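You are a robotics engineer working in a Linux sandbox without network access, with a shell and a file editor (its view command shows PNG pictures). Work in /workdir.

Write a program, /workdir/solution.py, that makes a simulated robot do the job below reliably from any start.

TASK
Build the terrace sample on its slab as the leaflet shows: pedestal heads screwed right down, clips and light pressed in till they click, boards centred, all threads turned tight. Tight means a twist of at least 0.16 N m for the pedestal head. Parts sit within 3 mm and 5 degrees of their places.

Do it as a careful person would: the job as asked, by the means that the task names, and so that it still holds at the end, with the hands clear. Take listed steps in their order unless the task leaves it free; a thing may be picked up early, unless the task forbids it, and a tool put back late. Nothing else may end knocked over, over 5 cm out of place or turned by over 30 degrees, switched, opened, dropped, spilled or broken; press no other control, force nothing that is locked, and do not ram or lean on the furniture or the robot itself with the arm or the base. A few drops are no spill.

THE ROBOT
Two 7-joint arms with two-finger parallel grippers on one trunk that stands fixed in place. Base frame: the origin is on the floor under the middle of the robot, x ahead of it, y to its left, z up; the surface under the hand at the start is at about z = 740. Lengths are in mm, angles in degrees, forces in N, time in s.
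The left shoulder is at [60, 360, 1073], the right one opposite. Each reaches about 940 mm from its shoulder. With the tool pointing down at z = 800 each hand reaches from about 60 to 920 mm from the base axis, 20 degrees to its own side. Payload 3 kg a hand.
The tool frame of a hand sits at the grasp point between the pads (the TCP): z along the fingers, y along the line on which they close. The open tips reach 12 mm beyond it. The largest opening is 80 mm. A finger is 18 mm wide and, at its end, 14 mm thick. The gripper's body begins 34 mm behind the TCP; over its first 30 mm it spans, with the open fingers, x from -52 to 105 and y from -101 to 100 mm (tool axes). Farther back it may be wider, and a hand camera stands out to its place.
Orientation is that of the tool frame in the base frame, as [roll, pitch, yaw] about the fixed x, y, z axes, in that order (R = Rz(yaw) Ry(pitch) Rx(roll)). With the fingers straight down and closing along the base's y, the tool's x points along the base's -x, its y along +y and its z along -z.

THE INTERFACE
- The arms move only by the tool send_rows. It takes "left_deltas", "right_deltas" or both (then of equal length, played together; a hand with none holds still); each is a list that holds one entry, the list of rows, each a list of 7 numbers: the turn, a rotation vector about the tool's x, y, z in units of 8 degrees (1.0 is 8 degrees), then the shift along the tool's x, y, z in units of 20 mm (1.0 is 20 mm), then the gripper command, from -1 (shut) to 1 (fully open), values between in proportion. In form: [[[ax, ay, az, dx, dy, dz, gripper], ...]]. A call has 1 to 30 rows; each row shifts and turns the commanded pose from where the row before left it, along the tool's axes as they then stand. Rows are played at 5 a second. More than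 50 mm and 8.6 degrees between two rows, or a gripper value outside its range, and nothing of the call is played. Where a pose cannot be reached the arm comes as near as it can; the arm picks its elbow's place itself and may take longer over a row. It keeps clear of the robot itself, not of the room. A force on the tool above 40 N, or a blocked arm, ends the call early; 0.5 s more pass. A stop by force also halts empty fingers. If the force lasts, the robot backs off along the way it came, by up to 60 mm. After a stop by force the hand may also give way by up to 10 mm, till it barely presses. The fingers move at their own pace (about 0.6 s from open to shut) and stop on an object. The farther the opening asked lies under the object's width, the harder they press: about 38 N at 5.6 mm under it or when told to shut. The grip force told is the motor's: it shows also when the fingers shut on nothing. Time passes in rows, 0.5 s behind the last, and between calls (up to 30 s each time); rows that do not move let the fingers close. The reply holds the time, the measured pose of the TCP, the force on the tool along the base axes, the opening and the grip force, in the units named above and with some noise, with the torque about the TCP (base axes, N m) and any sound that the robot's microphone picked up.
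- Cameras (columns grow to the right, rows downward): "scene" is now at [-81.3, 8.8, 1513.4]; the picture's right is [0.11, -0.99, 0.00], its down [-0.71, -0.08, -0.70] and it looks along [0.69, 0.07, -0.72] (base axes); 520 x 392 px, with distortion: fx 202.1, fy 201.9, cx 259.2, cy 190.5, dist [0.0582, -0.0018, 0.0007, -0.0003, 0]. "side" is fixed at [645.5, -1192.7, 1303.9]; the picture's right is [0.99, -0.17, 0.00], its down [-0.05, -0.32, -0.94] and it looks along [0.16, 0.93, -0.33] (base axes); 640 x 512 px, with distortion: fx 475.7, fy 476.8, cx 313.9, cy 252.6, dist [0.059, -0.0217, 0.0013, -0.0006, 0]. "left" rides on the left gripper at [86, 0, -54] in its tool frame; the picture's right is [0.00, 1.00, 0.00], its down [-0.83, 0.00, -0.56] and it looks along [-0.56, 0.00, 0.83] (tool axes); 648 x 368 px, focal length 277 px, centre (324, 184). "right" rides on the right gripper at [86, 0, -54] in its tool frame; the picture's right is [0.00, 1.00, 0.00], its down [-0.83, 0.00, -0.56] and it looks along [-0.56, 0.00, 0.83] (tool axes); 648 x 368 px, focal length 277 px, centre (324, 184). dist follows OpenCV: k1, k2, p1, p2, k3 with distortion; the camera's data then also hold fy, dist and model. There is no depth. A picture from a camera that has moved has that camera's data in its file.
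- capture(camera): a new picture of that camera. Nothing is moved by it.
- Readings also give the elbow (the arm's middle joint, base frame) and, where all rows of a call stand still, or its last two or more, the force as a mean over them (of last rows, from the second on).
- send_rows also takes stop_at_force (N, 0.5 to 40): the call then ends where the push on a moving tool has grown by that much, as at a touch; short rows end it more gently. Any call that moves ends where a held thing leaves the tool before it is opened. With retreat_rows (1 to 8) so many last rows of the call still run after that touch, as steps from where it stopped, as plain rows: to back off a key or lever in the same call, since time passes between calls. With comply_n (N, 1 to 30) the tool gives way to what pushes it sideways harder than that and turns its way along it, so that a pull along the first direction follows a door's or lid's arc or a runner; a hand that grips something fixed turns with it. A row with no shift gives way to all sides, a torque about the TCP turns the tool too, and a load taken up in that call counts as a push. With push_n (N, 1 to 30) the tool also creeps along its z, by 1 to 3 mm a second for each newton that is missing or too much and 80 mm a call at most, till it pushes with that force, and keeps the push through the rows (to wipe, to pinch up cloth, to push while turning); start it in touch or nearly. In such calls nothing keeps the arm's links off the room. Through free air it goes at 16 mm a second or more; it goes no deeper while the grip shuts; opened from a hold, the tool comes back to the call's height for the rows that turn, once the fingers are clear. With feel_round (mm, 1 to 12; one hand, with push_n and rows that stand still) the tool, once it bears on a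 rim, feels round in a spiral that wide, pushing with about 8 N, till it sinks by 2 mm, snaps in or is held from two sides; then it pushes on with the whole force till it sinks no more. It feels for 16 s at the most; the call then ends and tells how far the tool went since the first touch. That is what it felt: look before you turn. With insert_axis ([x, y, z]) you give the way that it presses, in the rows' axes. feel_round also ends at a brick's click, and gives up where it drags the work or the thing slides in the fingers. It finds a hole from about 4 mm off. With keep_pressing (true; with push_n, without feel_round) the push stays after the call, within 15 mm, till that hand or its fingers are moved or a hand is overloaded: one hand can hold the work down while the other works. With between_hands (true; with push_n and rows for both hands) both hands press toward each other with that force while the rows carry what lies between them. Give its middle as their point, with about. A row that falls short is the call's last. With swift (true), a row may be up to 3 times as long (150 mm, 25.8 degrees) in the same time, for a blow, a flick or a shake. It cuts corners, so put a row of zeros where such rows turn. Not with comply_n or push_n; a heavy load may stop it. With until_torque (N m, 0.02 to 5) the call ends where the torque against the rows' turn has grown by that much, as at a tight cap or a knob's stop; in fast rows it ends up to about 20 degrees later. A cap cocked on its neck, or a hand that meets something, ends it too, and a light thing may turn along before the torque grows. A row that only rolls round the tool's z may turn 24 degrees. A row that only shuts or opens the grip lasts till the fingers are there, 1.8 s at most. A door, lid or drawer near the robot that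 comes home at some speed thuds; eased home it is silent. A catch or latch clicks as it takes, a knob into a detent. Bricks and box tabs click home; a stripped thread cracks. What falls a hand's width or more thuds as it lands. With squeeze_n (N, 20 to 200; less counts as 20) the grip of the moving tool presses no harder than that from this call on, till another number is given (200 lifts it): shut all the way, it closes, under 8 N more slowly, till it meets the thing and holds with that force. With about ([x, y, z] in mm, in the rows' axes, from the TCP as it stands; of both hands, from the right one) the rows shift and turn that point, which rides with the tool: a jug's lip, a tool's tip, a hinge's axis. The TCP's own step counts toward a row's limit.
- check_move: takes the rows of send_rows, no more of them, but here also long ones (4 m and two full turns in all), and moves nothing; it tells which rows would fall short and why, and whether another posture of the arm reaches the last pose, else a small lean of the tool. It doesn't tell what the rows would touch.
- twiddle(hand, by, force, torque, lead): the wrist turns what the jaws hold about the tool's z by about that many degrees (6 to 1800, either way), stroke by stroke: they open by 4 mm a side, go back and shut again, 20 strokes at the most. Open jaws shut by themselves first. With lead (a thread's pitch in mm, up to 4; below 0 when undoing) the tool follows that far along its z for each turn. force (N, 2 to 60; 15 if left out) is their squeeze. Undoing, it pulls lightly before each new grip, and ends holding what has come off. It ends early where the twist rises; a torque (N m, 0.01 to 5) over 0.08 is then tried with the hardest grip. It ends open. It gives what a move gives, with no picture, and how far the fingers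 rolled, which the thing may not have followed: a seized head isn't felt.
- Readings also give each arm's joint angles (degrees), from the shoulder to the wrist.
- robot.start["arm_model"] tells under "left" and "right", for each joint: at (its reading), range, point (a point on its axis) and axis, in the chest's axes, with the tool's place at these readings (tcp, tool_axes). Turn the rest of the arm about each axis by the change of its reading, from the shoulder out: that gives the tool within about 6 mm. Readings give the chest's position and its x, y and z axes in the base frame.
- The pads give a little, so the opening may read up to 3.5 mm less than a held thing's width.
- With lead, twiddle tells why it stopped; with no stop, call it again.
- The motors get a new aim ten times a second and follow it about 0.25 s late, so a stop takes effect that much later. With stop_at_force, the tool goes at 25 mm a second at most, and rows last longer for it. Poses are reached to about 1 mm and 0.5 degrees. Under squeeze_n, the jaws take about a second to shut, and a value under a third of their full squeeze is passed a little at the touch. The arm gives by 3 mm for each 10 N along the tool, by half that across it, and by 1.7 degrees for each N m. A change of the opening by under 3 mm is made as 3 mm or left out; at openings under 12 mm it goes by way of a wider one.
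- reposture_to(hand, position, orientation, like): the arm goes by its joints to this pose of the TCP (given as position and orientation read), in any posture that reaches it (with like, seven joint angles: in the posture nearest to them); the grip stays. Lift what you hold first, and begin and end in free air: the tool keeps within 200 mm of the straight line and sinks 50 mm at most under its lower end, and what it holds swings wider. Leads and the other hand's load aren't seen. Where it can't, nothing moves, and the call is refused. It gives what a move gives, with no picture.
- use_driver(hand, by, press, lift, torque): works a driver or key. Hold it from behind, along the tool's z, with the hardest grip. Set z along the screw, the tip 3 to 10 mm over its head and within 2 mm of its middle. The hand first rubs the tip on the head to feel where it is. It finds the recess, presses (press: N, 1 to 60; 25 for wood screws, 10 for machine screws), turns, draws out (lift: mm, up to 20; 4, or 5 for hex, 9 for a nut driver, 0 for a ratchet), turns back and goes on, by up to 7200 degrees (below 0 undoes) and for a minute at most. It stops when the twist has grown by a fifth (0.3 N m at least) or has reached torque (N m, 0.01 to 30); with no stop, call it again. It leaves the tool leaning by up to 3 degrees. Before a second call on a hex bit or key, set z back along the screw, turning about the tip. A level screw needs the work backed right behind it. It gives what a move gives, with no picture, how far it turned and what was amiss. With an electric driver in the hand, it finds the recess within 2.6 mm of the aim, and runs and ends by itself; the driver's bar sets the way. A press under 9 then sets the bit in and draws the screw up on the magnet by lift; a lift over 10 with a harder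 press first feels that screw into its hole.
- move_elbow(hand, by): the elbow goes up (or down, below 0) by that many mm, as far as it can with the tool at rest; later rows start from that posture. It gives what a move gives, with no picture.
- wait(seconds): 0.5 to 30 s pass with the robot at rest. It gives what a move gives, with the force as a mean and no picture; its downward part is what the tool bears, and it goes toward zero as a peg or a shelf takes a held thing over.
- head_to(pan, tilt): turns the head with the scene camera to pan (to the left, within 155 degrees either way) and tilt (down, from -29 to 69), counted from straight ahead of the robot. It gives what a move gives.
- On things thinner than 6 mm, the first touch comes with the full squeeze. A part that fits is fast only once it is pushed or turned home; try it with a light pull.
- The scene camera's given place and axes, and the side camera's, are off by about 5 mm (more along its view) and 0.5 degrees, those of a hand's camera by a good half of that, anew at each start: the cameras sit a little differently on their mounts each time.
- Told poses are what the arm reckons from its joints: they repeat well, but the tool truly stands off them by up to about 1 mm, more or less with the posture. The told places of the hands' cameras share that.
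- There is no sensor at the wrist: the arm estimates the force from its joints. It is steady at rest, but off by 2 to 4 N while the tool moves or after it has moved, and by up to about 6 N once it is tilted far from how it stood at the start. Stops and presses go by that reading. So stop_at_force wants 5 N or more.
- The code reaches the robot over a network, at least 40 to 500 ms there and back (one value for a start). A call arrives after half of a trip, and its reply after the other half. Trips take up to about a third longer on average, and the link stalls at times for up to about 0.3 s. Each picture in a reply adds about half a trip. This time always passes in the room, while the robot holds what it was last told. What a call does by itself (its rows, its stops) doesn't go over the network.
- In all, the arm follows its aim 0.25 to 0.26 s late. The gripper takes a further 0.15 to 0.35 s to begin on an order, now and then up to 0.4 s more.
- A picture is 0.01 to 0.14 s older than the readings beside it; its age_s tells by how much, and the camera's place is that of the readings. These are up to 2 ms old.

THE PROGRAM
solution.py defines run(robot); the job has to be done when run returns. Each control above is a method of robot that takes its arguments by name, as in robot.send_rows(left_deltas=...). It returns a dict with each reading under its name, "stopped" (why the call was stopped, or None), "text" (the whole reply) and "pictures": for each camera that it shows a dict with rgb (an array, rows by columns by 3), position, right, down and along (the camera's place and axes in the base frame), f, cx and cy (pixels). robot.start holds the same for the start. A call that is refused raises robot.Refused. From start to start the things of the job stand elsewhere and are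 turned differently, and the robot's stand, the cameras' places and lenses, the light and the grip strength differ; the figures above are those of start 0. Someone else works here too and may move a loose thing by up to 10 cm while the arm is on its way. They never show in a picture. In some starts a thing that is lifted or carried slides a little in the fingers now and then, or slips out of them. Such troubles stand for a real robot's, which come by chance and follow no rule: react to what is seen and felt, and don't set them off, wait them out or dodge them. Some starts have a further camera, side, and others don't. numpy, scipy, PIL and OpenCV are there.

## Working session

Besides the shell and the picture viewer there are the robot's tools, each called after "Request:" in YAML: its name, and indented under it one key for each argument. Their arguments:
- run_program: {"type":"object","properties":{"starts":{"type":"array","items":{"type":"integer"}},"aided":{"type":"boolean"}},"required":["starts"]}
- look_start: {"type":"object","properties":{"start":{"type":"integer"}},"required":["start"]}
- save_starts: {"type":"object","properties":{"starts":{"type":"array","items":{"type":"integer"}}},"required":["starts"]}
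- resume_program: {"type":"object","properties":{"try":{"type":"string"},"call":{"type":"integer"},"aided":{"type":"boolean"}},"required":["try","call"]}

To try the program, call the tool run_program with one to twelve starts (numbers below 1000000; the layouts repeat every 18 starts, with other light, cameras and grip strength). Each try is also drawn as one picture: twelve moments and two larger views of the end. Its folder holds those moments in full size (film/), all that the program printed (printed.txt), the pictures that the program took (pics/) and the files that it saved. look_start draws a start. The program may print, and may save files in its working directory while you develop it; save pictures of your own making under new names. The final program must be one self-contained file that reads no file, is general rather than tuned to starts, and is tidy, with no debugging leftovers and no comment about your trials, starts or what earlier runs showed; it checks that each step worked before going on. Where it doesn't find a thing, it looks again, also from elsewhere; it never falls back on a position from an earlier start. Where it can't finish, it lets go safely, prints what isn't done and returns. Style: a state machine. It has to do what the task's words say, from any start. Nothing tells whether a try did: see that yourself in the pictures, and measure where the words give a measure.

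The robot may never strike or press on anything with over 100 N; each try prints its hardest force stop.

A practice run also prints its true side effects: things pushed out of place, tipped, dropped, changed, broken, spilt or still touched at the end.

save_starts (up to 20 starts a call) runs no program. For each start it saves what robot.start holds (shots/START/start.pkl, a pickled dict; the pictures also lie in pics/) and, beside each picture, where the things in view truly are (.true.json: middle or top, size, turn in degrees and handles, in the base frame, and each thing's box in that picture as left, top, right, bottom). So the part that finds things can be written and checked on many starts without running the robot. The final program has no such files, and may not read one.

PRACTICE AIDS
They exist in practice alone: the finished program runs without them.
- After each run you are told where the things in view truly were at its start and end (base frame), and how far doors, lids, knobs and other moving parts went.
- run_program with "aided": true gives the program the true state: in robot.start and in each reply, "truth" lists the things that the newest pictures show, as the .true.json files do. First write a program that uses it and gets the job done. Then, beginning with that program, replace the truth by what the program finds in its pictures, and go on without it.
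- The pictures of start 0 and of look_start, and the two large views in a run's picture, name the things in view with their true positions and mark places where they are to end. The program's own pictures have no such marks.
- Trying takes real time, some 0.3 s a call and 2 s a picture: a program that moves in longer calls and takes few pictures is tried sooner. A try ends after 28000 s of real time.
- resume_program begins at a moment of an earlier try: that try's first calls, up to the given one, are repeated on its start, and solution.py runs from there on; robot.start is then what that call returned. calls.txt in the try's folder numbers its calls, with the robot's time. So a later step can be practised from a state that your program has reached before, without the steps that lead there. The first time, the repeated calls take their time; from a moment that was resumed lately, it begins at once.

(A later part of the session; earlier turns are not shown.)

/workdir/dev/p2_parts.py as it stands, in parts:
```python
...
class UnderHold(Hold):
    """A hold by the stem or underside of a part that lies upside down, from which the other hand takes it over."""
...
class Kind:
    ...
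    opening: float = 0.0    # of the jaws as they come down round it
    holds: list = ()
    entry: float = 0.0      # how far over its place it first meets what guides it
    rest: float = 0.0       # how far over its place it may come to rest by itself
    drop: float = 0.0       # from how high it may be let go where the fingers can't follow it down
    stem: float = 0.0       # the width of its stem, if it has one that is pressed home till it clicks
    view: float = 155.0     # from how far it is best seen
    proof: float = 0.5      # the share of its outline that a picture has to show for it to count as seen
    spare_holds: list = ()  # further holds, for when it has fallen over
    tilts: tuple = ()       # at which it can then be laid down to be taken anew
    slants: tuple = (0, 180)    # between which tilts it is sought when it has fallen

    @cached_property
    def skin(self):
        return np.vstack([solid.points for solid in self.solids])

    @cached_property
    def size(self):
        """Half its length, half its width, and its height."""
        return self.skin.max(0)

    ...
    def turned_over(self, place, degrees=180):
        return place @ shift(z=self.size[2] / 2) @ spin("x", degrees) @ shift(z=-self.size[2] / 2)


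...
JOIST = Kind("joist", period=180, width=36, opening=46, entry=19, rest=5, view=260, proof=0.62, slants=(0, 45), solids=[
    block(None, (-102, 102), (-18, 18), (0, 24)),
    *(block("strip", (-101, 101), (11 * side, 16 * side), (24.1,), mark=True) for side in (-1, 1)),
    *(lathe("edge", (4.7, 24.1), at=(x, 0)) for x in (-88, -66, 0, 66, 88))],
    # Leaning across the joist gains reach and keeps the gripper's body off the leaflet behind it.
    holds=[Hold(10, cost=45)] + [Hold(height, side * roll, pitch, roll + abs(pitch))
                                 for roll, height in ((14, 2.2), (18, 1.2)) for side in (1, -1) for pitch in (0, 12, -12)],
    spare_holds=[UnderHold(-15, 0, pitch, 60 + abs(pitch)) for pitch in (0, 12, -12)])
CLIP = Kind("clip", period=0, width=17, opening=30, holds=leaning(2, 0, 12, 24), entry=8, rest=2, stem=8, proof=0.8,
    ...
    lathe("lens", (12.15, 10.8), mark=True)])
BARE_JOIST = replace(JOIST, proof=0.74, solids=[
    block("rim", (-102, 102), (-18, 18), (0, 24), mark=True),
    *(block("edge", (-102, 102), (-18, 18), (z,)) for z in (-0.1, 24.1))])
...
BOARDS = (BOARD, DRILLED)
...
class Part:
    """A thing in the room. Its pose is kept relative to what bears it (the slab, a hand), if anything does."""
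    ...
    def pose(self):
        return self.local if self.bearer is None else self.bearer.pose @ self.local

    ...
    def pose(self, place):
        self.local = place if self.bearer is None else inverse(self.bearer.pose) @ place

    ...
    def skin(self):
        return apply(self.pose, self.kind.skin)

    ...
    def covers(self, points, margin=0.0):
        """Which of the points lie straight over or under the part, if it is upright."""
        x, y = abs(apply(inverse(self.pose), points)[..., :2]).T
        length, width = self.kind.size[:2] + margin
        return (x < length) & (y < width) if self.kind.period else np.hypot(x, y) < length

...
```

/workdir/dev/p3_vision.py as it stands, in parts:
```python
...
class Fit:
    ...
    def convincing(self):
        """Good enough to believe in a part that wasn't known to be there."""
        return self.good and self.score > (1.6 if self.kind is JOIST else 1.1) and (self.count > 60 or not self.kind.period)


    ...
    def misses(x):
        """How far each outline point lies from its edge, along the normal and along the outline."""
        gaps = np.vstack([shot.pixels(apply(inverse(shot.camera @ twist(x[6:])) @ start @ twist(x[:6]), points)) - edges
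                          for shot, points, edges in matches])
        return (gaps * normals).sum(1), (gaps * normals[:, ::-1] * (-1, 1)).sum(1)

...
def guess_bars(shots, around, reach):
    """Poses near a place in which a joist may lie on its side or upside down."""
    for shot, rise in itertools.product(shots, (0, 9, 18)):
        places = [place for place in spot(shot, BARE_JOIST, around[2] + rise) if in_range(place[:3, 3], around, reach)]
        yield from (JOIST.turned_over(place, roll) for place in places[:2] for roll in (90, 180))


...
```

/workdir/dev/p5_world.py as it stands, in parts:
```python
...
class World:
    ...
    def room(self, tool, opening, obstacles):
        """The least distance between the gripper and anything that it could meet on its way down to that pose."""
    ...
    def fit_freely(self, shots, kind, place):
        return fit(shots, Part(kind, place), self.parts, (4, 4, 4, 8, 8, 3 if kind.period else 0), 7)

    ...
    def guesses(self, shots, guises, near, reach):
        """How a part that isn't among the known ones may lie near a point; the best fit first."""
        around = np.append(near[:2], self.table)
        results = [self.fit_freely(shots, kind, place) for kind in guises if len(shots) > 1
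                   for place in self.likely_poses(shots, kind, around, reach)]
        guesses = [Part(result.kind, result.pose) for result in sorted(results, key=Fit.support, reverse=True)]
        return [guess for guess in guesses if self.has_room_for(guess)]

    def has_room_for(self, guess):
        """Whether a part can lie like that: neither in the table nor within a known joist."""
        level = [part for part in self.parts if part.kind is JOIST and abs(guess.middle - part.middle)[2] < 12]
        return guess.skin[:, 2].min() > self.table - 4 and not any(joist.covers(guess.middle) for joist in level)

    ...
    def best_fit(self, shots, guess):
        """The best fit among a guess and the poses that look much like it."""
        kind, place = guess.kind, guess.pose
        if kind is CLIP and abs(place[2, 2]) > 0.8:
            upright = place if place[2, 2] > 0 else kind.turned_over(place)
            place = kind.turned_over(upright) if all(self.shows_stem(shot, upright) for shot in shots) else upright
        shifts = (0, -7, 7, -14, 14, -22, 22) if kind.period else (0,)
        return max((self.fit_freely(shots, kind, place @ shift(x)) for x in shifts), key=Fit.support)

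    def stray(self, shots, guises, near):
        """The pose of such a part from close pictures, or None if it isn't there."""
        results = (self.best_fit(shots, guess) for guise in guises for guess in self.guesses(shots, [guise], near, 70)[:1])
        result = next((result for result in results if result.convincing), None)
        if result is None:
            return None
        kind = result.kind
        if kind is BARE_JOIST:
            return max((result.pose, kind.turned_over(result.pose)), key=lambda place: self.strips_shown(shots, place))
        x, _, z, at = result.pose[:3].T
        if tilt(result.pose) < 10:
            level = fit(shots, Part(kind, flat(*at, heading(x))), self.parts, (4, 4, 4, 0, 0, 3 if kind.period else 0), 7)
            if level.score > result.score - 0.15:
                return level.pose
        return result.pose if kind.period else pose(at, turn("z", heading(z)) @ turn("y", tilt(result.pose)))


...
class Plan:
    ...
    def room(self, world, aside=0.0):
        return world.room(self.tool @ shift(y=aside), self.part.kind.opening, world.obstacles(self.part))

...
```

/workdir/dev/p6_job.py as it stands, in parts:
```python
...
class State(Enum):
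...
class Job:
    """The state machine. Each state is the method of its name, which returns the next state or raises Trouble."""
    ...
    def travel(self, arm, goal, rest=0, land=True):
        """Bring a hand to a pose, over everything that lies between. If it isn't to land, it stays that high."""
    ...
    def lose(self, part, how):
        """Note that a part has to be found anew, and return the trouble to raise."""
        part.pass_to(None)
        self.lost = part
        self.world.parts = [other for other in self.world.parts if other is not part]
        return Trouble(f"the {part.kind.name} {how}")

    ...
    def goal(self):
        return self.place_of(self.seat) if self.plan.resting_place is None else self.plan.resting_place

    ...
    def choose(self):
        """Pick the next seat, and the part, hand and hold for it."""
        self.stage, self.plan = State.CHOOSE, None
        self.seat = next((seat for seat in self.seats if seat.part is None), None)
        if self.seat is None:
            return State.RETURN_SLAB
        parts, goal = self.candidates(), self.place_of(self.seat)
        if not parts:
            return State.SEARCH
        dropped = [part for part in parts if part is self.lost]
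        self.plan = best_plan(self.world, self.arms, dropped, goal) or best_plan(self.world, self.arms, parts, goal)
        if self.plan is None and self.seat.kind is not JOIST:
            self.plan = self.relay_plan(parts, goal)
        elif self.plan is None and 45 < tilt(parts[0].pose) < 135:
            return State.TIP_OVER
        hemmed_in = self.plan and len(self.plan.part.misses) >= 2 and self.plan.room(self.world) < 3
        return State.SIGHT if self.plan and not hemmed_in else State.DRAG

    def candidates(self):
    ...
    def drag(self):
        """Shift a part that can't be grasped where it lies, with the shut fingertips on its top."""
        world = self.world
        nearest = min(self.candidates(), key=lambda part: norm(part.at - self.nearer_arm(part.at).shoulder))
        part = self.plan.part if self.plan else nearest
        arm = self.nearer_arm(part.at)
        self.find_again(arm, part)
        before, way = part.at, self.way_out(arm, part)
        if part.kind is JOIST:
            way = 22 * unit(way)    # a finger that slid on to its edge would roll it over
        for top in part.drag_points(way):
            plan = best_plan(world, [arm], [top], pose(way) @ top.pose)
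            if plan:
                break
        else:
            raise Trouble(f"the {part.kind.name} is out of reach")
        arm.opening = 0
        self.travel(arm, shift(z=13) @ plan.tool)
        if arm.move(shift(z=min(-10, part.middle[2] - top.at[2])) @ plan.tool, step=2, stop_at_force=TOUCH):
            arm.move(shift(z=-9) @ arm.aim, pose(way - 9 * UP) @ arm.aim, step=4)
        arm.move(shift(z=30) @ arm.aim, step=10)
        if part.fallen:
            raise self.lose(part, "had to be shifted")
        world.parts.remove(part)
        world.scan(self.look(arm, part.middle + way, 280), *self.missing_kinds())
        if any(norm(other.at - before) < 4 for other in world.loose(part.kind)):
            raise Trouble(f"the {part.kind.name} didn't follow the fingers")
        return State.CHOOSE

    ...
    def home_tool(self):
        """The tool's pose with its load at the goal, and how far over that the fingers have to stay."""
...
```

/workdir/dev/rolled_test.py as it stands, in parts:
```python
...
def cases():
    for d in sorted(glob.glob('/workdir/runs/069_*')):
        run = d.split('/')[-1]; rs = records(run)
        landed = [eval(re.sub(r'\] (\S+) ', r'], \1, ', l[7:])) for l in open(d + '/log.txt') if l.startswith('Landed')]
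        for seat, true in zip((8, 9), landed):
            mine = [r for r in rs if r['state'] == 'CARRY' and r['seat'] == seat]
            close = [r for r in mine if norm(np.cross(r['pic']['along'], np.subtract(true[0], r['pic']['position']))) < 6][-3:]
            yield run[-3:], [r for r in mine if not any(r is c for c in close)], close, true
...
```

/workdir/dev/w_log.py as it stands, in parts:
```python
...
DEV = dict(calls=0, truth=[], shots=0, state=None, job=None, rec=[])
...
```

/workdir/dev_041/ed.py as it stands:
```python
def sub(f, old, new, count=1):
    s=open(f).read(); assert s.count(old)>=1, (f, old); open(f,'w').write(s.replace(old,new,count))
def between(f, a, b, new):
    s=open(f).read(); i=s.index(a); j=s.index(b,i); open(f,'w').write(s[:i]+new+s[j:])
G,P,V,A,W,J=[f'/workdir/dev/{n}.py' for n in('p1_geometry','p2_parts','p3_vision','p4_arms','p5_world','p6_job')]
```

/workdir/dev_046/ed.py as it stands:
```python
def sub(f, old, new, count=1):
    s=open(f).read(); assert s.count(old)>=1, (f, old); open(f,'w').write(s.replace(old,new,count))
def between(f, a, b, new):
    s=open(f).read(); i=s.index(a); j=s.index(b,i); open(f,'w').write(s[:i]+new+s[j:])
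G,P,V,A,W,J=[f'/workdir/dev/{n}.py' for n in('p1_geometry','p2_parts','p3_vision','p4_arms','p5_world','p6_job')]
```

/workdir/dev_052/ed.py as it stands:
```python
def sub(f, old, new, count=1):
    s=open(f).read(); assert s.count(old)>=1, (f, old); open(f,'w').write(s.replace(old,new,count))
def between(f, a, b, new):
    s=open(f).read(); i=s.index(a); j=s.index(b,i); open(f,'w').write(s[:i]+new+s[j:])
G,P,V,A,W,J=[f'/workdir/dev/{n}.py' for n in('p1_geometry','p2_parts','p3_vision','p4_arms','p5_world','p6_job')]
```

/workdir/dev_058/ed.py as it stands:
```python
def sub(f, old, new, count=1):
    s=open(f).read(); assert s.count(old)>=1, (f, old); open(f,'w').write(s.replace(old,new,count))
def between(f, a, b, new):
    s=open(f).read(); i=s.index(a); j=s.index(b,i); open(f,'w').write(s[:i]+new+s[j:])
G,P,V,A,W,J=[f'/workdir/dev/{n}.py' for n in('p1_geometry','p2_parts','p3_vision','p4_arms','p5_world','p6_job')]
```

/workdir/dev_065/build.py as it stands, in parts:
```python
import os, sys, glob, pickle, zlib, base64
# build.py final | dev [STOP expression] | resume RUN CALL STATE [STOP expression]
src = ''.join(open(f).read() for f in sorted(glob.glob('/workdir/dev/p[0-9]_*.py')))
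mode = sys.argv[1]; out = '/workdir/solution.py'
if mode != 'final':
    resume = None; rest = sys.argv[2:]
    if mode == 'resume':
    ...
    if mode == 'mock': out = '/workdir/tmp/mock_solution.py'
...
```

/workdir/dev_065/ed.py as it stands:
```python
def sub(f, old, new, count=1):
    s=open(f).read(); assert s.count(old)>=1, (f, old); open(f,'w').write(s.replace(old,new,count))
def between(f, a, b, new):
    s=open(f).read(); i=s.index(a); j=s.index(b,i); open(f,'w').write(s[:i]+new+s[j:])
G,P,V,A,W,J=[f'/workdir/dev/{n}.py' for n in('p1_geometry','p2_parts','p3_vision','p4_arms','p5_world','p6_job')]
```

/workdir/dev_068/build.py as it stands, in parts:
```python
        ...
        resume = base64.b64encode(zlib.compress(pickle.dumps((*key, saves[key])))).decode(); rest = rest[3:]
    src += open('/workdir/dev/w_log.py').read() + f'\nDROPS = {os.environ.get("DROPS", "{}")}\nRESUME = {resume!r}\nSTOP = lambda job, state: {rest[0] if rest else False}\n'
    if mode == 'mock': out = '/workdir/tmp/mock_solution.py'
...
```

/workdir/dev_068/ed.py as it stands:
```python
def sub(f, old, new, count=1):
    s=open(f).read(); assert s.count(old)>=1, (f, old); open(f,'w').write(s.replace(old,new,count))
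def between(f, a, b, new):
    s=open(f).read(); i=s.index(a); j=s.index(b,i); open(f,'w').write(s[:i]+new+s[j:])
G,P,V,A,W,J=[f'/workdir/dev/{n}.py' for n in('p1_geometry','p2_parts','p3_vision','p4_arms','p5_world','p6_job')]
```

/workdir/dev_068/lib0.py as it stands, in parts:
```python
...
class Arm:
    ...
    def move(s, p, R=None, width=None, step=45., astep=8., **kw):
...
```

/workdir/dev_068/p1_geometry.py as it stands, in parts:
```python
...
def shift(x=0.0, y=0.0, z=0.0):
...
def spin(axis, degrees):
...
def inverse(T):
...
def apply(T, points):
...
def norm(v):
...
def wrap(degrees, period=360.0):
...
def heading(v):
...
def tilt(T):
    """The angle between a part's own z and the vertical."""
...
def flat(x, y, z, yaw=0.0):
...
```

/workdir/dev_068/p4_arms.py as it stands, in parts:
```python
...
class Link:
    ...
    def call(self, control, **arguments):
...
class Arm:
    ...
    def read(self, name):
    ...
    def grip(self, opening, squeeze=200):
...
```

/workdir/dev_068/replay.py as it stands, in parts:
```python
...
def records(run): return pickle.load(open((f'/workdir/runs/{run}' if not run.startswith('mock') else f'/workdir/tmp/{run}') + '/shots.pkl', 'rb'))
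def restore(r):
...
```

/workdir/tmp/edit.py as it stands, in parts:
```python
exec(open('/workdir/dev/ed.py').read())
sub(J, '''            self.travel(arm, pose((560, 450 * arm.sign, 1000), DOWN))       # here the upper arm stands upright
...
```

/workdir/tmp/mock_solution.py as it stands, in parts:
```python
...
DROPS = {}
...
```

```bash
cd /workdir && python3 - <<'E'
exec(open('/workdir/dev/ed.py').read())
sub(V,"itertools.product(shots, (0, 9, 18))","itertools.product(shots, (0, 7, 14, 21, 28))")
sub(W,'''neither in the table nor within a known joist."""
        level = [part for part in self.parts if part.kind is JOIST and abs(guess.middle - part.middle)[2] < 12]
        return guess.skin[:, 2].min() > self.table - 4 and not any(joist.covers(guess.middle) for joist in level)''',
'''neither in the table nor within a known joist or board."""
        bars = [part for part in self.parts if part.kind in (JOIST, *BOARDS)
                and abs(guess.middle - part.middle)[2] < part.kind.size[2] / 2]
        return guess.skin[:, 2].min() > self.table - 4 and not any(bar.covers(guess.middle) for bar in bars)''')
E
OMP_NUM_THREADS=1 python3 tmp/t3.py
```

```text
070_start285 (45, 47, 49) 50
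     [ 0.4  0.5 -1.6] 92 -> [ 0.6  0.8 -1.4] 92 0.87+0.83 True
     [ 0.4  0.8 -1.1] 92 -> [ 0.5  0.8 -1.4] 92 0.86+0.83 True
     [ 1.  -2.2  0.1] 164 -> [ 0.7 -1.9  0.2] 164 0.50+0.35 False
     [-143.4  148.3   -0.4] 90 -> [-143.6  152.1   -0.4] 90 0.63+0.40 False
   12s
070_start285 (57, 59, 61) 45
     [ 0.6  1.2 -1. ] 93 -> [ 0.6  1.1 -1. ] 93 0.85+0.78 True
     [-2.  -4.5  4.3] 177 -> [-1.8 -4.4  4.2] 177 0.43+0.49 False
     [ 3.8  3.6 -6. ] 93 -> [ 0.6  1.4 -1.4] 93 0.80+0.74 True
     [3.2 4.6 3.5] 177 -> [3.4 5.  4. ] 178 0.50+0.43 False
   12s
070_start285 (101, 103, 105) 50
     [ 0.4  1.4 -0.8] 95 -> [ 0.4  1.4 -0.8] 95 0.94+0.96 True
     [0.  5.6 1.1] 174 -> [0.2 5.1 1.4] 174 0.64+0.54 False
     [ 0.4  5.6 -3.3] 95 -> [-0.9  3.3 -1.9] 94 0.58+0.56 False
     [  6.1  24.6 -10.7] 174 -> [  5.9  24.5 -10.7] 173 0.61+0.39 False
   13s
070_start285 (107, 109, 111) 52
     [ 0.5  0.8 -0.7] 93 -> [ 0.6  0.9 -0.8] 93 0.80+0.81 True
     [0.3 0.6 0.1] 94 -> [ 0.6  0.9 -0.8] 93 0.80+0.81 True
     [-1.3 -4.3  3.4] 174 -> [ 0.5 -1.9  0.2] 163 0.52+0.34 False
     [ 9.9 -4.  -1.2] 93 -> [ 0.6  0.9 -0.8] 93 0.80+0.81 True
   13s
070_start286 (45, 47, 49) 41
     [ 0.1  0.6 -0.9] 91 -> [ 0.1  0.6 -1. ] 91 0.88+0.65 True
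     [ 0.1  0.8 -1.3] 91 -> [ 0.1  0.6 -1. ] 91 0.88+0.65 True
     [ 0.1  0.5 -1. ] 91 -> [ 0.1  0.6 -1. ] 91 0.88+0.65 True
     [ 0.1  0.6 -1. ] 91 -> [ 0.1  0.6 -1. ] 91 0.88+0.65 True
   12s
070_start286 (51, 53, 55) 31
     [ 0.1  0.5 -0.9] 91 -> [ 0.3  0.5 -1. ] 91 0.81+0.73 True
     [ 6.6  4.  -9.1] 96 -> [ 6.5  3.9 -9. ] 96 0.59+0.42 False
     [ 2.3 -8.5 -1.5] 92 -> [ 0.4  0.6 -1.1] 91 0.79+0.69 True
     [-4.6 -0.6  2.9] 177 -> [-4.8 -0.1  3.2] 175 0.48+0.41 False
   12s
```

```bash
cd /workdir && nproc && time OMP_NUM_THREADS=1 python3 dev/rolled_test.py | cut -c1-170
```

```text
2
0 281 true ([728.0, 208.0, 771.0], 71.0, 2) far3 [5, 145, 125] close3 err [-0.3  0.4 -0.7] yaw -0.2 tilt 2 0.99+0.97 0.64+0.83 16s
1 281 true ([883.0, -230.0, 752.0], -19.0, 0) far3 [1, 234, 142] close3 err [-0.5 -0.7 -1.2] yaw 0.3 tilt 0 0.98+0.97 0.58+0.80 15s
2 283 true ([712.0, 257.0, 766.0], -87.0, 172) far3 [3, 240, 111] NONE 27s
3 283 true ([754.0, -109.0, 752.0], -71.0, 0) far3 [0, 197, 76] close3 err [ 0.6 -0.1 -0.2] yaw 0.2 tilt 0 0.99+0.99 0.57+0.88 16s
4 284 true ([750.0, 228.0, 765.0], -106.0, 173) far3 [1, 156, 212] close3 err [-1.   1.  -1.4] yaw -0.4 tilt 173 0.00+0.00 0.93+0.88 28s
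5 284 true ([875.0, -248.0, 758.0], -19.0, 90) far3 [13, 245, 159] close3 err [ 0.7 -0.4 -0.6] yaw 0.0 tilt 92 0.98+1.00 0.88+0.80 26s
6 285 true ([723.0, 208.0, 771.0], 92.0, 75) far3 [5, 162, 102] NONE 28s
7 285 true ([798.0, -134.0, 752.0], -35.0, 0) far3 [1, 162, 112] close3 err [ 0.1  0.2 -1. ] yaw -0.3 tilt 0 0.99+1.00 0.53+0.83 17s
8 286 true ([805.0, 290.0, 769.0], 38.0, 13) far3 [9, 113, 125] close3 err [-0.1  0.8 -0.2] yaw -1.3 tilt 12 0.96+0.79 0.62+0.63 17s
9 286 true ([791.0, -151.0, 758.0], -34.0, 90) far3 [2, 160, 190] close3 err [-0.4  1.7 -0.5] yaw 0.6 tilt 91 0.99+0.86 0.82+0.83 30s
10 287 true ([820.0, 352.0, 752.0], 1.0, 0) far3 [2, 138, 219] close3 err [-0.9  0.8 -0.3] yaw -0.3 tilt 0 0.98+0.94 0.74+0.78 18s
11 287 true ([842.0, -178.0, 752.0], -5.0, 0) far3 [1, 183, 119] close3 err [-0.7 -0.1 -0.9] yaw 0.3 tilt 0 1.00+0.98 0.53+0.82 17s
12 290 true ([835.0, 388.0, 752.0], -8.0, 0) far3 [1, 193, 77] close3 err [0.4 0.7 0.3] yaw 0.1 tilt 0 0.98+0.95 0.60+0.75 17s
13 290 true ([707.0, -91.0, 758.0], -87.0, 90) far3 [1, 229, 134] close3 err [-0.1  3.1 -1.4] yaw 0.1 tilt 84 0.23+0.11 0.75+0.58 27s
14 295 true ([845.0, 354.0, 758.0], 11.0, 90) far3 [0, 248, 215] NONE 26s
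real	2m48.265s
user	5m21.809s
sys	0m1.888s
```

```bash
cd /workdir && cat runs/068_start295/printed.txt | head -20; sed -n 305,322p runs/068_start295/calls.txt | cut -c1-200; cat dev/p4_arms.py
```

```text
SIGHT: the head isn't where it was
CARRY: the joist left the fingers
FIND_FALLEN: no joist is to be seen
FIND_FALLEN: no joist is to be seen
FIND_FALLEN: no joist is to be seen
Not done: joist, clip, clip, clip, clip, clip, clip, board, board, drilled board, light
305 618.2 s send_rows
306 619.4 s send_rows
307 621.6 s send_rows
308 621.9 s capture
309 624.8 s send_rows
310 628.6 s send_rows
311 628.9 s capture
312 631.4 s send_rows
313 632.4 s send_rows
314 634.4 s send_rows
315 636.3 s send_rows
316 637.9 s send_rows
317 639.7 s send_rows
318 641.6 s wait
319 643.2 s send_rows
320 648.4 s send_rows
321 648.7 s capture
322 652.5 s send_rows


# ---------------------------------------------------------------- arms

WRIST_BEHIND, WRIST_ASIDE = 207.0, 88.0     # the wrist's centre, from the TCP
WRIST_REACH = 713.0                         # how far from the shoulder that centre can be
WRIST_SWING = 145.0                         # how far the last joint may turn either way from the middle of its range
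STEEPEST = 52.0                             # how far the tool may lean
WOUND_UP = 65.0                             # how far the upper arm may be turned about itself
TOUCH = 7.0                                 # N: the force at which a guarded move ends


class Trouble(Exception):
    """Something didn't go as the present step needs it to. The weight tells as how many setbacks it counts."""

    def __init__(self, text, weight=1):
        super().__init__(text)
        self.weight = weight


class Link:
    """The robot, with its newest readings."""

    def __init__(self, robot):
        self.robot, self.reading = robot, robot.start
        self.snaps = 0      # how many clicks were heard

    def call(self, control, **arguments):
        try:
            self.reading = getattr(self.robot, control)(**arguments)
        except self.robot.Refused as refusal:
            raise Trouble(f"{control} was refused: {refusal}")

    def send(self, **arguments):
        self.call("send_rows", **arguments)
        self.snaps += any(line.startswith("heard") and ("snap" in line or "click" in line)
                          for line in self.reading["text"].splitlines())
        return self.reading["stopped"]


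class Arm:
    """One arm with its gripper and camera. `aim` is the pose last commanded, `pose` the one measured."""

    def __init__(self, link, side):
        self.link, self.side = link, side
        start = link.reading
        self.sign = 1 if side == "left" else -1
        self.shoulder = np.add(start["chest position"], start["arm_model"][side]["point"][0])
        self.aim, self.opening = self.pose, self.width
        self.camera_seat = inverse(self.pose) @ Shot(start["pictures"][side]).told
        self.mount = np.eye(4)      # the camera's true place relative to its told one
        self.load = None
        self.free_force = np.zeros(3)       # the force read before the last approach

    def read(self, name):
        return np.array(self.link.reading[f"{self.side}_{name}"], float)

    @property
    def pose(self):
        return pose(self.read("position"), Rotation.from_euler("xyz", self.read("orientation"), degrees=True).as_matrix())

    @property
    def width(self):
        return float(self.read("width"))

    @property
    def holds_load(self):
        return self.load is not None and self.width > (self.load.kind.stem or self.load.kind.width) / 2

    def bearing(self, point):
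        return heading(np.asarray(point)[:2] - self.shoulder[:2])

    def middle_yaw(self, point):
        """The tool's yaw at which the last joint stands in the middle of its range."""
        return self.bearing(point) - 45 * self.sign

    def angles(self, tool):
        """The tool's yaw, counted so that the last joint can follow it, and its lean as a rotation vector."""
        axis = np.cross(-UP, tool[:3, 2])
        lean = unit(axis) * math.degrees(math.atan2(norm(axis), -tool[2, 2]))
        yaw = heading(twist([0, 0, 0, *-lean])[:3, :3] @ tool[:3, 1]) - 90
        middle = self.middle_yaw(tool[:3, 3])
        return middle + wrap(yaw - middle), lean

    def swing(self, tool):
        return self.angles(tool)[0] - self.middle_yaw(tool[:3, 3])

    def spare_reach(self, tool):
        """By how many mm the pose lies within the arm's reach."""
        if abs(self.swing(tool)) > WRIST_SWING:
            return -math.inf
        x, y, z = apply(inverse(tool), self.shoulder)
        return WRIST_REACH - math.hypot(math.hypot(x, y) - WRIST_ASIDE, z + WRIST_BEHIND)

    def line(self, start, goal, step):
        """Poses along the straight way between two poses, a row apart."""
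        (yaw, lean), (goal_yaw, goal_lean) = self.angles(start), self.angles(goal)
        way = goal[:3, 3] - start[:3, 3]
        rows = max(1, math.ceil(max(norm(way) / step, (abs(goal_yaw - yaw) + norm(goal_lean - lean)) / 8.4)))
        return [twist([*(start[:3, 3] + t * way), *(lean + t * (goal_lean - lean))])
                @ pose(axes=turn("z", yaw + t * (goal_yaw - yaw)) @ DOWN) for t in np.arange(1, rows + 1) / rows]

    def rows(self, poses):
        """The rows that lead through these poses; the aim moves on to the last."""
        rows = []
        for goal in poses:
            step = inverse(self.aim) @ goal
            rows.append([*rotation_vector(step[:3, :3]) / 8, *step[:3, 3] / 20, min(1.0, self.opening / 40 - 1)])
            self.aim = goal
        return [np.round(rows, 6).tolist()]

    def play(self, poses, **options):
        """Go through the poses. Tells whether the force or torque named in the options ended the move."""
        for first in range(0, len(poses), 30):
            way = unit((poses[-1] - [self.aim, *poses][-2])[:3, 3])
            stopped = self.link.send(**{f"{self.side}_deltas": self.rows(poses[first:first + 30])}, **options)
            if stopped and "row's line" in stopped:
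                self.aim = pose(way * (way @ (self.pose - self.aim)[:3, 3])) @ self.aim
            elif stopped or "out of reach" in self.link.reading["text"]:
                self.aim = self.pose
            if self.load and not self.holds_load:
                raise Trouble(f"the {self.load.kind.name} left the fingers")
            if stopped and "asked" in stopped:
                return True
            if stopped:
                raise Trouble(f"the {self.side} arm was stopped: {stopped}", weight=4 if "limit" in stopped else 1)
        return False

    def move(self, *goals, step=45.0, rest=0, **options):
        """Go straight from goal to goal, with a pause at each corner."""
        poses = [self.aim]
        for goal in goals:
            if not np.allclose(goal, poses[-1], atol=0.02):
                poses += self.line(poses[-1], goal, step) + [goal]
        return self.play(poses[1:-1] + [goals[-1]] * rest, **options)

    def approach(self, near, goal, step):
        """Go to near, and feel on to the goal, less what the hand lags sideways. Tells whether it met something."""
        for _ in range(3):
            self.move(near, step=25, rest=1)
            lag = (near - self.pose)[:3, 3]
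            if norm(lag) < 2.5 and norm(rotation_vector((inverse(self.pose) @ near)[:3, :3])) < 1.2:
                break
            self.aim = self.pose
        else:
            raise Trouble(f"the {self.side} hand doesn't get to its place")
        self.free_force = self.read("force")
        way = unit((goal - near)[:3, 3])
        aside = pose(0.8 * (lag - way * (lag @ way)))
        return self.play(self.line(aside @ near, aside @ goal, step), stop_at_force=TOUCH)

    def wriggle(self):
        """Lead the load round in a small circle, turning it to and fro, so that it slips off a rim that it stands on."""
        load, aim = self.aim @ self.load.local, shift(z=-1) @ self.aim
        angles = np.radians(np.arange(0, 450, 45))
        self.play([load @ flat(1.5 * math.cos(angle), 1.5 * math.sin(angle), 0, 1.2 * math.cos(angle)) @ inverse(load) @ aim
                   for angle in angles] + [aim])

    def roll(self, degrees, advance=0.0, **options):
        """Turn about the tool's z, and advance along it meanwhile."""
        rows = max(1, math.ceil(abs(degrees) / 22.5))
        return self.play([self.aim @ pose((0, 0, share * advance), turn("z", share * degrees))
                          for share in np.arange(1, rows + 1) / rows], **options)

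    def unwind(self):
        """Take the plain posture, with the elbow on top. Where that is refused, the arm stays as it is."""
        plain = [-self.sign * self.bearing(self.aim[:3, 3]), 0, 0, 135, 0, 45, float(self.read("joint angles")[6])]
        with suppress(Trouble):
            self.link.call("move_elbow", hand=self.side, by=100)
        with suppress(Trouble):
            self.link.call("reposture_to", hand=self.side, position=self.read("position").tolist(),
                           orientation=self.read("orientation").tolist(), like=plain)
        self.aim = self.pose

    def grip(self, opening, squeeze=200):
        self.opening = opening
        self.play([self.aim], squeeze_n=squeeze)

    def shoot(self, picture=None):
        shot = Shot(picture or self.link.robot.capture(camera=self.side)["pictures"][self.side], self.mount)
        fingers = [block(None, xs, ys, -zs) for xs, ys, zs in gripper_boxes(self.width)[FINGER_BOXES]]
        shot.fingers = [(fingers, shot.told @ inverse(self.camera_seat) @ pose(axes=DOWN))]
        return shot

    def view(self, point, distance, axes):
        """The pose from which the camera looks at a point, leaning outward as far as the reach asks for, or None."""
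        outward = turn("z", self.bearing(point)) @ (0, -1, 0)
        for lean in range(0, 40, 5):
            leaning_axes = turn(outward, lean) @ axes
            tool = pose(point - leaning_axes @ (CAMERA + distance * SIGHT), leaning_axes)
            if self.spare_reach(tool) > 0:
                return tool
        return None

    def facing(self, point, yaw=0.0, lean=0.0):
        """Tool axes with the camera on the shoulder's side of the point (or turned by yaw), leaning outward."""
        return turn("z", self.bearing(point)) @ turn("y", -lean) @ turn("z", yaw) @ DOWN
```

```bash
cd /workdir && cat > tmp/t4.py <<'E'
import sys
sys.argv=['x']+sys.argv[1:]
exec(open('/workdir/dev/rolled_test.py').read())
cv2.setNumThreads(1)
cs=list(cases())
for i in (2,6,14):
    run,far,close,true=cs[i]
    shots=[restore(r)[0] for r in close]; w=restore(far[-1])[1]
    at=np.array(true[0])+(10,-10,0)
    w.has_room_for0=w.has_room_for; w.has_room_for=lambda g: True
    g=w.guesses(shots,[BARE_JOIST],at,70)
    print(i,run,true,len(g))
    for q in g[:5]:
        r=w.best_fit(shots,q); print('    ',w.has_room_for0(q),q.middle-true[0], int(tilt(q.pose)), '->', Part(JOIST,r.pose).middle-true[0], int(tilt(r.pose)), f'{r.share:.2f}+{r.lengthwise:.2f}', r.convincing)
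E
OMP_NUM_THREADS=1 python3 tmp/t4.py
```

```text
2 283 ([712.0, 257.0, 766.0], -87.0, 172) 60
     True [ 1.9 -3.3 -4.4] 175 -> [ 0.3 -2.  -2.8] 173 0.65+0.60 False
     True [-2.4 10.1 13. ] 178 -> [-2.   9.7 12.6] 178 0.35+0.36 False
     True [ 2.  -0.2 -0.4] 177 -> [ 1.5 -0.9 -1.1] 175 0.49+0.25 False
     True [ 3.7 -4.4  6.3] 176 -> [-0.4 -5.2  6.8] 176 0.45+0.33 False
     True [7.1 0.4 0.6] 179 -> [ 7.1 -0.   1.3] 178 0.44+0.22 False
6 285 ([723.0, 208.0, 771.0], 92.0, 75) 50
     True [ 2.2  4.5 -2.8] 90 -> [ 2.2  4.  -2.1] 87 0.54+0.51 False
     True [-3.  -3.7  8.1] 90 -> [-3.2 -3.   7.2] 90 0.49+0.33 False
     True [ 4.1 -1.3  2.8] 91 -> [ 3.9 -1.4  2.9] 91 0.52+0.32 False
     True [ 2.   4.7 -7.8] 89 -> [ 3.1  5.8 -4.9] 94 0.76+0.31 False
     False [  8.3  -4.  -20.8] 94 -> [  4.2  -2.8 -20.5] 96 0.43+0.32 False
14 295 ([845.0, 354.0, 758.0], 11.0, 90) 40
     True [ 2.3  1.2 -0.5] 98 -> [ 2.3  1.2 -1.3] 98 0.60+0.54 False
     True [-2.1  0.1  0.3] 84 -> [-0.2  0.5 -0.4] 90 0.82+0.81 True
     True [5.1 1.  4.4] 176 -> [5.2 1.  4.7] 177 0.55+0.54 False
     True [-5.  -1.1  4.2] 175 -> [-4.9 -1.2  4.2] 175 0.54+0.46 False
     True [-6.8 -1.5  7. ] 175 -> [-6.8 -1.4  7. ] 175 0.47+0.41 False
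```

```bash
cd /workdir && python3 - <<'E'
exec(open('/workdir/dev/ed.py').read())
sub(W,'''        shifts = (0, -7, 7, -14, 14, -22, 22) if kind.period else (0,)
        return max((self.fit_freely(shots, kind, place @ shift(x)) for x in shifts), key=Fit.support)
''','''        nudges = [kind.turned_over(np.eye(4), roll) for roll in (-14, 14)] + [shift(x) for x in (-7, 7, -14, 14, -22, 22)]
        nudges += [shift(0, y, z) for y in (-3, 3) for z in (-3, 3)]
        best = self.fit_freely(shots, kind, place)
        for nudge in 2 * nudges if kind.period else ():
            best = max(best, self.fit_freely(shots, kind, best.pose @ nudge), key=Fit.support)
        return best
''')
E
OMP_NUM_THREADS=1 python3 tmp/t4.py
```

```text
2 283 ([712.0, 257.0, 766.0], -87.0, 172) 60
     True [ 1.9 -3.3 -4.4] 175 -> [-0.4 -0.2 -0.7] 172 0.87+0.82 True
     True [-2.4 10.1 13. ] 178 -> [-2.2  9.9 12.2] 170 0.35+0.53 False
     True [ 2.  -0.2 -0.4] 177 -> [-0.4 -0.2 -0.6] 172 0.88+0.80 True
     True [ 3.7 -4.4  6.3] 176 -> [-0.4 -0.2 -0.7] 172 0.86+0.81 True
     True [7.1 0.4 0.6] 179 -> [-0.4 -0.2 -0.7] 172 0.87+0.81 True
6 285 ([723.0, 208.0, 771.0], 92.0, 75) 50
     True [ 2.2  4.5 -2.8] 90 -> [ 0.4  1.2 -0.9] 76 0.85+0.85 True
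     True [-3.  -3.7  8.1] 90 -> [ 0.4  1.2 -0.9] 76 0.85+0.85 True
     True [ 4.1 -1.3  2.8] 91 -> [ 3.9 -1.4  2.9] 91 0.52+0.32 False
     True [ 2.   4.7 -7.8] 89 -> [ 3.1  5.8 -4.9] 94 0.76+0.31 False
     False [  8.3  -4.  -20.8] 94 -> [ -8.1  -3.3 -17. ] 93 0.50+0.32 False
14 295 ([845.0, 354.0, 758.0], 11.0, 90) 40
     True [ 2.3  1.2 -0.5] 98 -> [ 0.   0.6 -0.4] 90 0.83+0.83 True
     True [-2.1  0.1  0.3] 84 -> [ 0.   0.6 -0.4] 90 0.83+0.83 True
     True [5.1 1.  4.4] 176 -> [5.  1.  4.8] 176 0.55+0.56 False
     True [-5.  -1.1  4.2] 175 -> [-4.9 -1.2  4.1] 175 0.55+0.49 False
     True [-6.8 -1.5  7. ] 175 -> [-4.9 -1.2  4.1] 175 0.54+0.49 False
```

```bash
cd /workdir && python3 - <<'E'
exec(open('/workdir/dev/ed.py').read())
sub(V,"return self.good and self.score > (1.6 if self.kind is JOIST else 1.1) and (self.count > 60 or not self.kind.period)",
      "return self.good and self.score > self.kind.surety and (self.count > 60 or not self.kind.period)")
sub(P,'''    spare_holds: list = ()''','''    surety: float = 1.1     # the score that its fit must have where it wasn't known to be
    spare_holds: list = ()''')
sub(P,'''                                 for roll, height in ((14, 2.2), (18, 1.2)) for side in (1, -1) for pitch in (0, 12, -12)],
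    spare_holds=[UnderHold(-15, 0, pitch, 60 + abs(pitch)) for pitch in (0, 12, -12)])''',
'''                                 for roll, height in ((14, 2.2), (18, 1.2)) for side in (1, -1) for pitch in (0, 12, -12)],
    spare_holds=[UnderHold(-15, 0, pitch, 60 + abs(pitch)) for pitch in (0, 12, -12)], surety=1.6)''')
sub(P,"BARE_JOIST = replace(JOIST, proof=0.74, solids=[","BARE_JOIST = replace(JOIST, proof=0.72, surety=1.35, solids=[")
sub(W,'''        results = (self.best_fit(shots, guess) for guise in guises for guess in self.guesses(shots, [guise], near, 70)[:1])
        result = next((result for result in results if result.convincing), None)
''','''        results = (self.best_fit(shots, guess) for guise in guises
                   for guess in self.guesses(shots, [guise], near, 70)[:2 if guise is BARE_JOIST else 1])
        result = next((result for result in results if result.convincing and self.has_room_for(result.part)), None)
''')
sub(W,'''        guesses = [Part(result.kind, result.pose) for result in sorted(results, key=Fit.support, reverse=True)]
        return [guess for guess in guesses if self.has_room_for(guess)]
''','''        return [result.part for result in sorted(results, key=Fit.support, reverse=True) if self.has_room_for(result.part)]
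''')
sub(V,'''    @property
    def share(self):''','''    @property
    def part(self):
        return Part(self.kind, self.pose)

    @property
    def share(self):''')
E
cat > dev/false_bars.py <<'E'
exec(open('/workdir/dev/replay.py').read())
from multiprocessing import Pool
cv2.setNumThreads(1)
def cases():
    for run in sys.argv[1:]:
        rs=[r for r in records(run) if r['state']=='FIND_FALLEN']
        for i in range(0,min(len(rs)-2,66),3): yield run,rs[i:i+3]
def one(c):
    run,rs=c; t=time.time()
    shots=[restore(r)[0] for r in rs]; w=restore(rs[-1])[1]; sh=shots[1]
    at = apply(sh.camera, (0, 0, (760 - sh.camera[2, 3]) / sh.camera[2, 2]))
    ts=[t['centre'] for r in rs for t in r['truth'] if t['name']=='aluminium joist']
    line=f"{run[-3:]} {rs[0]['call']} at {np.int32(at[:2])}"
    for guise in JOIST.guises:
        for q in w.guesses(shots,[guise],at,70)[:2 if guise is BARE_JOIST else 1]:
            r=w.best_fit(shots,q); d=min([norm(r.part.middle-t) for t in ts],default=999)
            line+=f" | {r.share:.2f}+{r.lengthwise:.2f} d{d:.0f}{' YES' if r.convincing and w.has_room_for(r.part) else ''}"
    return line+' %.0fs'%(time.time()-t)
with Pool(2) as p:
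    for l in p.imap(one,list(cases())): print(l,flush=True)
E
time OMP_NUM_THREADS=1 python3 dev/false_bars.py 070_start285
```

```text
285 45 at [751 254] | 0.78+0.82 d1 | 0.87+0.83 d2 YES | 0.86+0.83 d2 YES 20s
285 51 at [574 378] | 0.12+0.19 d314 | 0.42+0.21 d255 | 0.64+0.12 d257 18s
285 57 at [737 208] | 0.41+0.28 d19 | 0.86+0.78 d2 YES | 0.44+0.53 d7 19s
285 64 at [ 638 -232] | 0.14+0.32 d251 | 0.37+0.36 d270 | 0.36+0.38 d270 16s
285 70 at [702 -53] | 0.51+0.36 d285 | 0.41+0.39 d290 17s
285 76 at [518 -67] | 0.38+0.31 d286 | 0.48+0.31 d397 | 0.82+0.28 d279 19s
285 82 at [ 799 -271] | 0.63+0.38 d38 | 0.62+0.35 d38 13s
285 88 at [ 790 -446] | 0.54+0.29 d230 | 0.36+0.28 d255 14s
285 94 at [ 861 -446] | 0.51+0.26 d211 | 0.44+0.31 d215 15s
285 101 at [634  63] | 0.12+0.32 d164 | 0.28+0.71 d247 | 0.27+0.53 d246 17s
285 107 at [741 245] | 0.15+0.39 d49 | 0.86+0.83 d1 YES | 0.87+0.83 d1 YES 23s
285 114 at [532 -59] | 0.15+0.37 d295 | 0.58+0.32 d404 | 0.53+0.49 d284 20s
285 121 at [633 371] | 0.11+0.29 d169 | 0.66+0.32 d215 | 0.72+0.28 d234 17s
285 127 at [579 388] | 0.22+0.27 d309 | 0.67+0.26 d214 | 0.73+0.17 d233 18s
285 133 at [759 378] | 0.79+0.29 d139 | 0.66+0.28 d140 14s
285 139 at [793 391] | 0.78+0.35 d139 | 0.48+0.50 d149 14s
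285 145 at [766 372] | 0.80+0.19 d166 | 0.67+0.18 d168 14s
285 151 at [622 417] | 0.73+0.26 d239 | 0.73+0.34 d226 15s
285 162 at [ 698 -451] | 0.48+0.32 d267 | 0.34+0.40 d316 17s
285 168 at [ 841 -467] | 0.37+0.33 d210 | 0.34+0.25 d262 17s
285 174 at [ 561 -552] | 0.46+0.53 d459 | 0.40+0.49 d410 15s
real	3m2.348s
user	5m42.850s
sys	0m2.545s
```

```bash
cd /workdir && python3 - <<'E'
exec(open('/workdir/dev/ed.py').read())
sub(J,'''        hemmed_in = self.plan and len(self.plan.part.misses) >= 2 and self.plan.room(self.world) < 3
        return State.SIGHT if self.plan and not hemmed_in else State.DRAG
''','''        if self.plan is None or len(self.plan.part.misses) >= (2 if self.plan.room(self.world) < 3 else 4):
            return State.DRAG
        return State.SIGHT
''')
sub(J,'''        arm.move(shift(z=30) @ arm.aim, step=10)
        if part.fallen:
            raise''','''        arm.move(shift(z=30) @ arm.aim, step=10)
        if part.fallen:
            part.misses.clear()
            raise''')
s=open('/workdir/dev/w_log.py').read()
s+='''

_carry3_old = Job.carry
def _carry3(self):
    k = self.seats.index(self.seat); arm, part = self.plan.arm, self.plan.part
    n = DEV.setdefault('tosses', Counter())
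    if not DROPS.get('roll') or k not in (8, 9) or n[k] >= 2 or self.visits[State.TIP_OVER, self.seat] or self.plan.from_below or self.visits[State.TURN_OVER, self.seat]:
        return _carry3_old(self)
    n[k] += 1
    rng = np.random.default_rng(int(abs(part.at[0]) * 1000) + DROPS['roll'])
    t = rng.uniform(0.0, 0.45); at = (1 - t) * part.at + t * self.goal[:3, 3]; at[2] = self.world.table + 125; at[0] = min(at[0], 820)
    yaw = heading(part.pose[:, 0]); yaw += t * wrap(heading(self.home_tool()[0][:, 0]) - heading(arm.aim[:, 0]))
    roll = rng.choice((-1, 1)) * rng.uniform(42, 58)
    self.travel(arm, flat(*at, yaw) @ spin('x', roll) @ inverse(part.local))
    arm.load = None; self.lose(part, 'tossed'); arm.grip(80); self.link.call('wait', seconds=1)
    arm.move(shift(z=60) @ arm.aim)
    print('    ! tossed at', at, 'roll', round(roll))
    return State.FIND_FALLEN
Job.carry = _carry3
'''
open('/workdir/dev/w_log.py','w').write(s)
E
DROPS="{'roll':1}" python3 dev/build.py dev "job.seat is not None and job.seats.index(job.seat) >= 10"
```

```text
/workdir/solution.py 2246 lines
```

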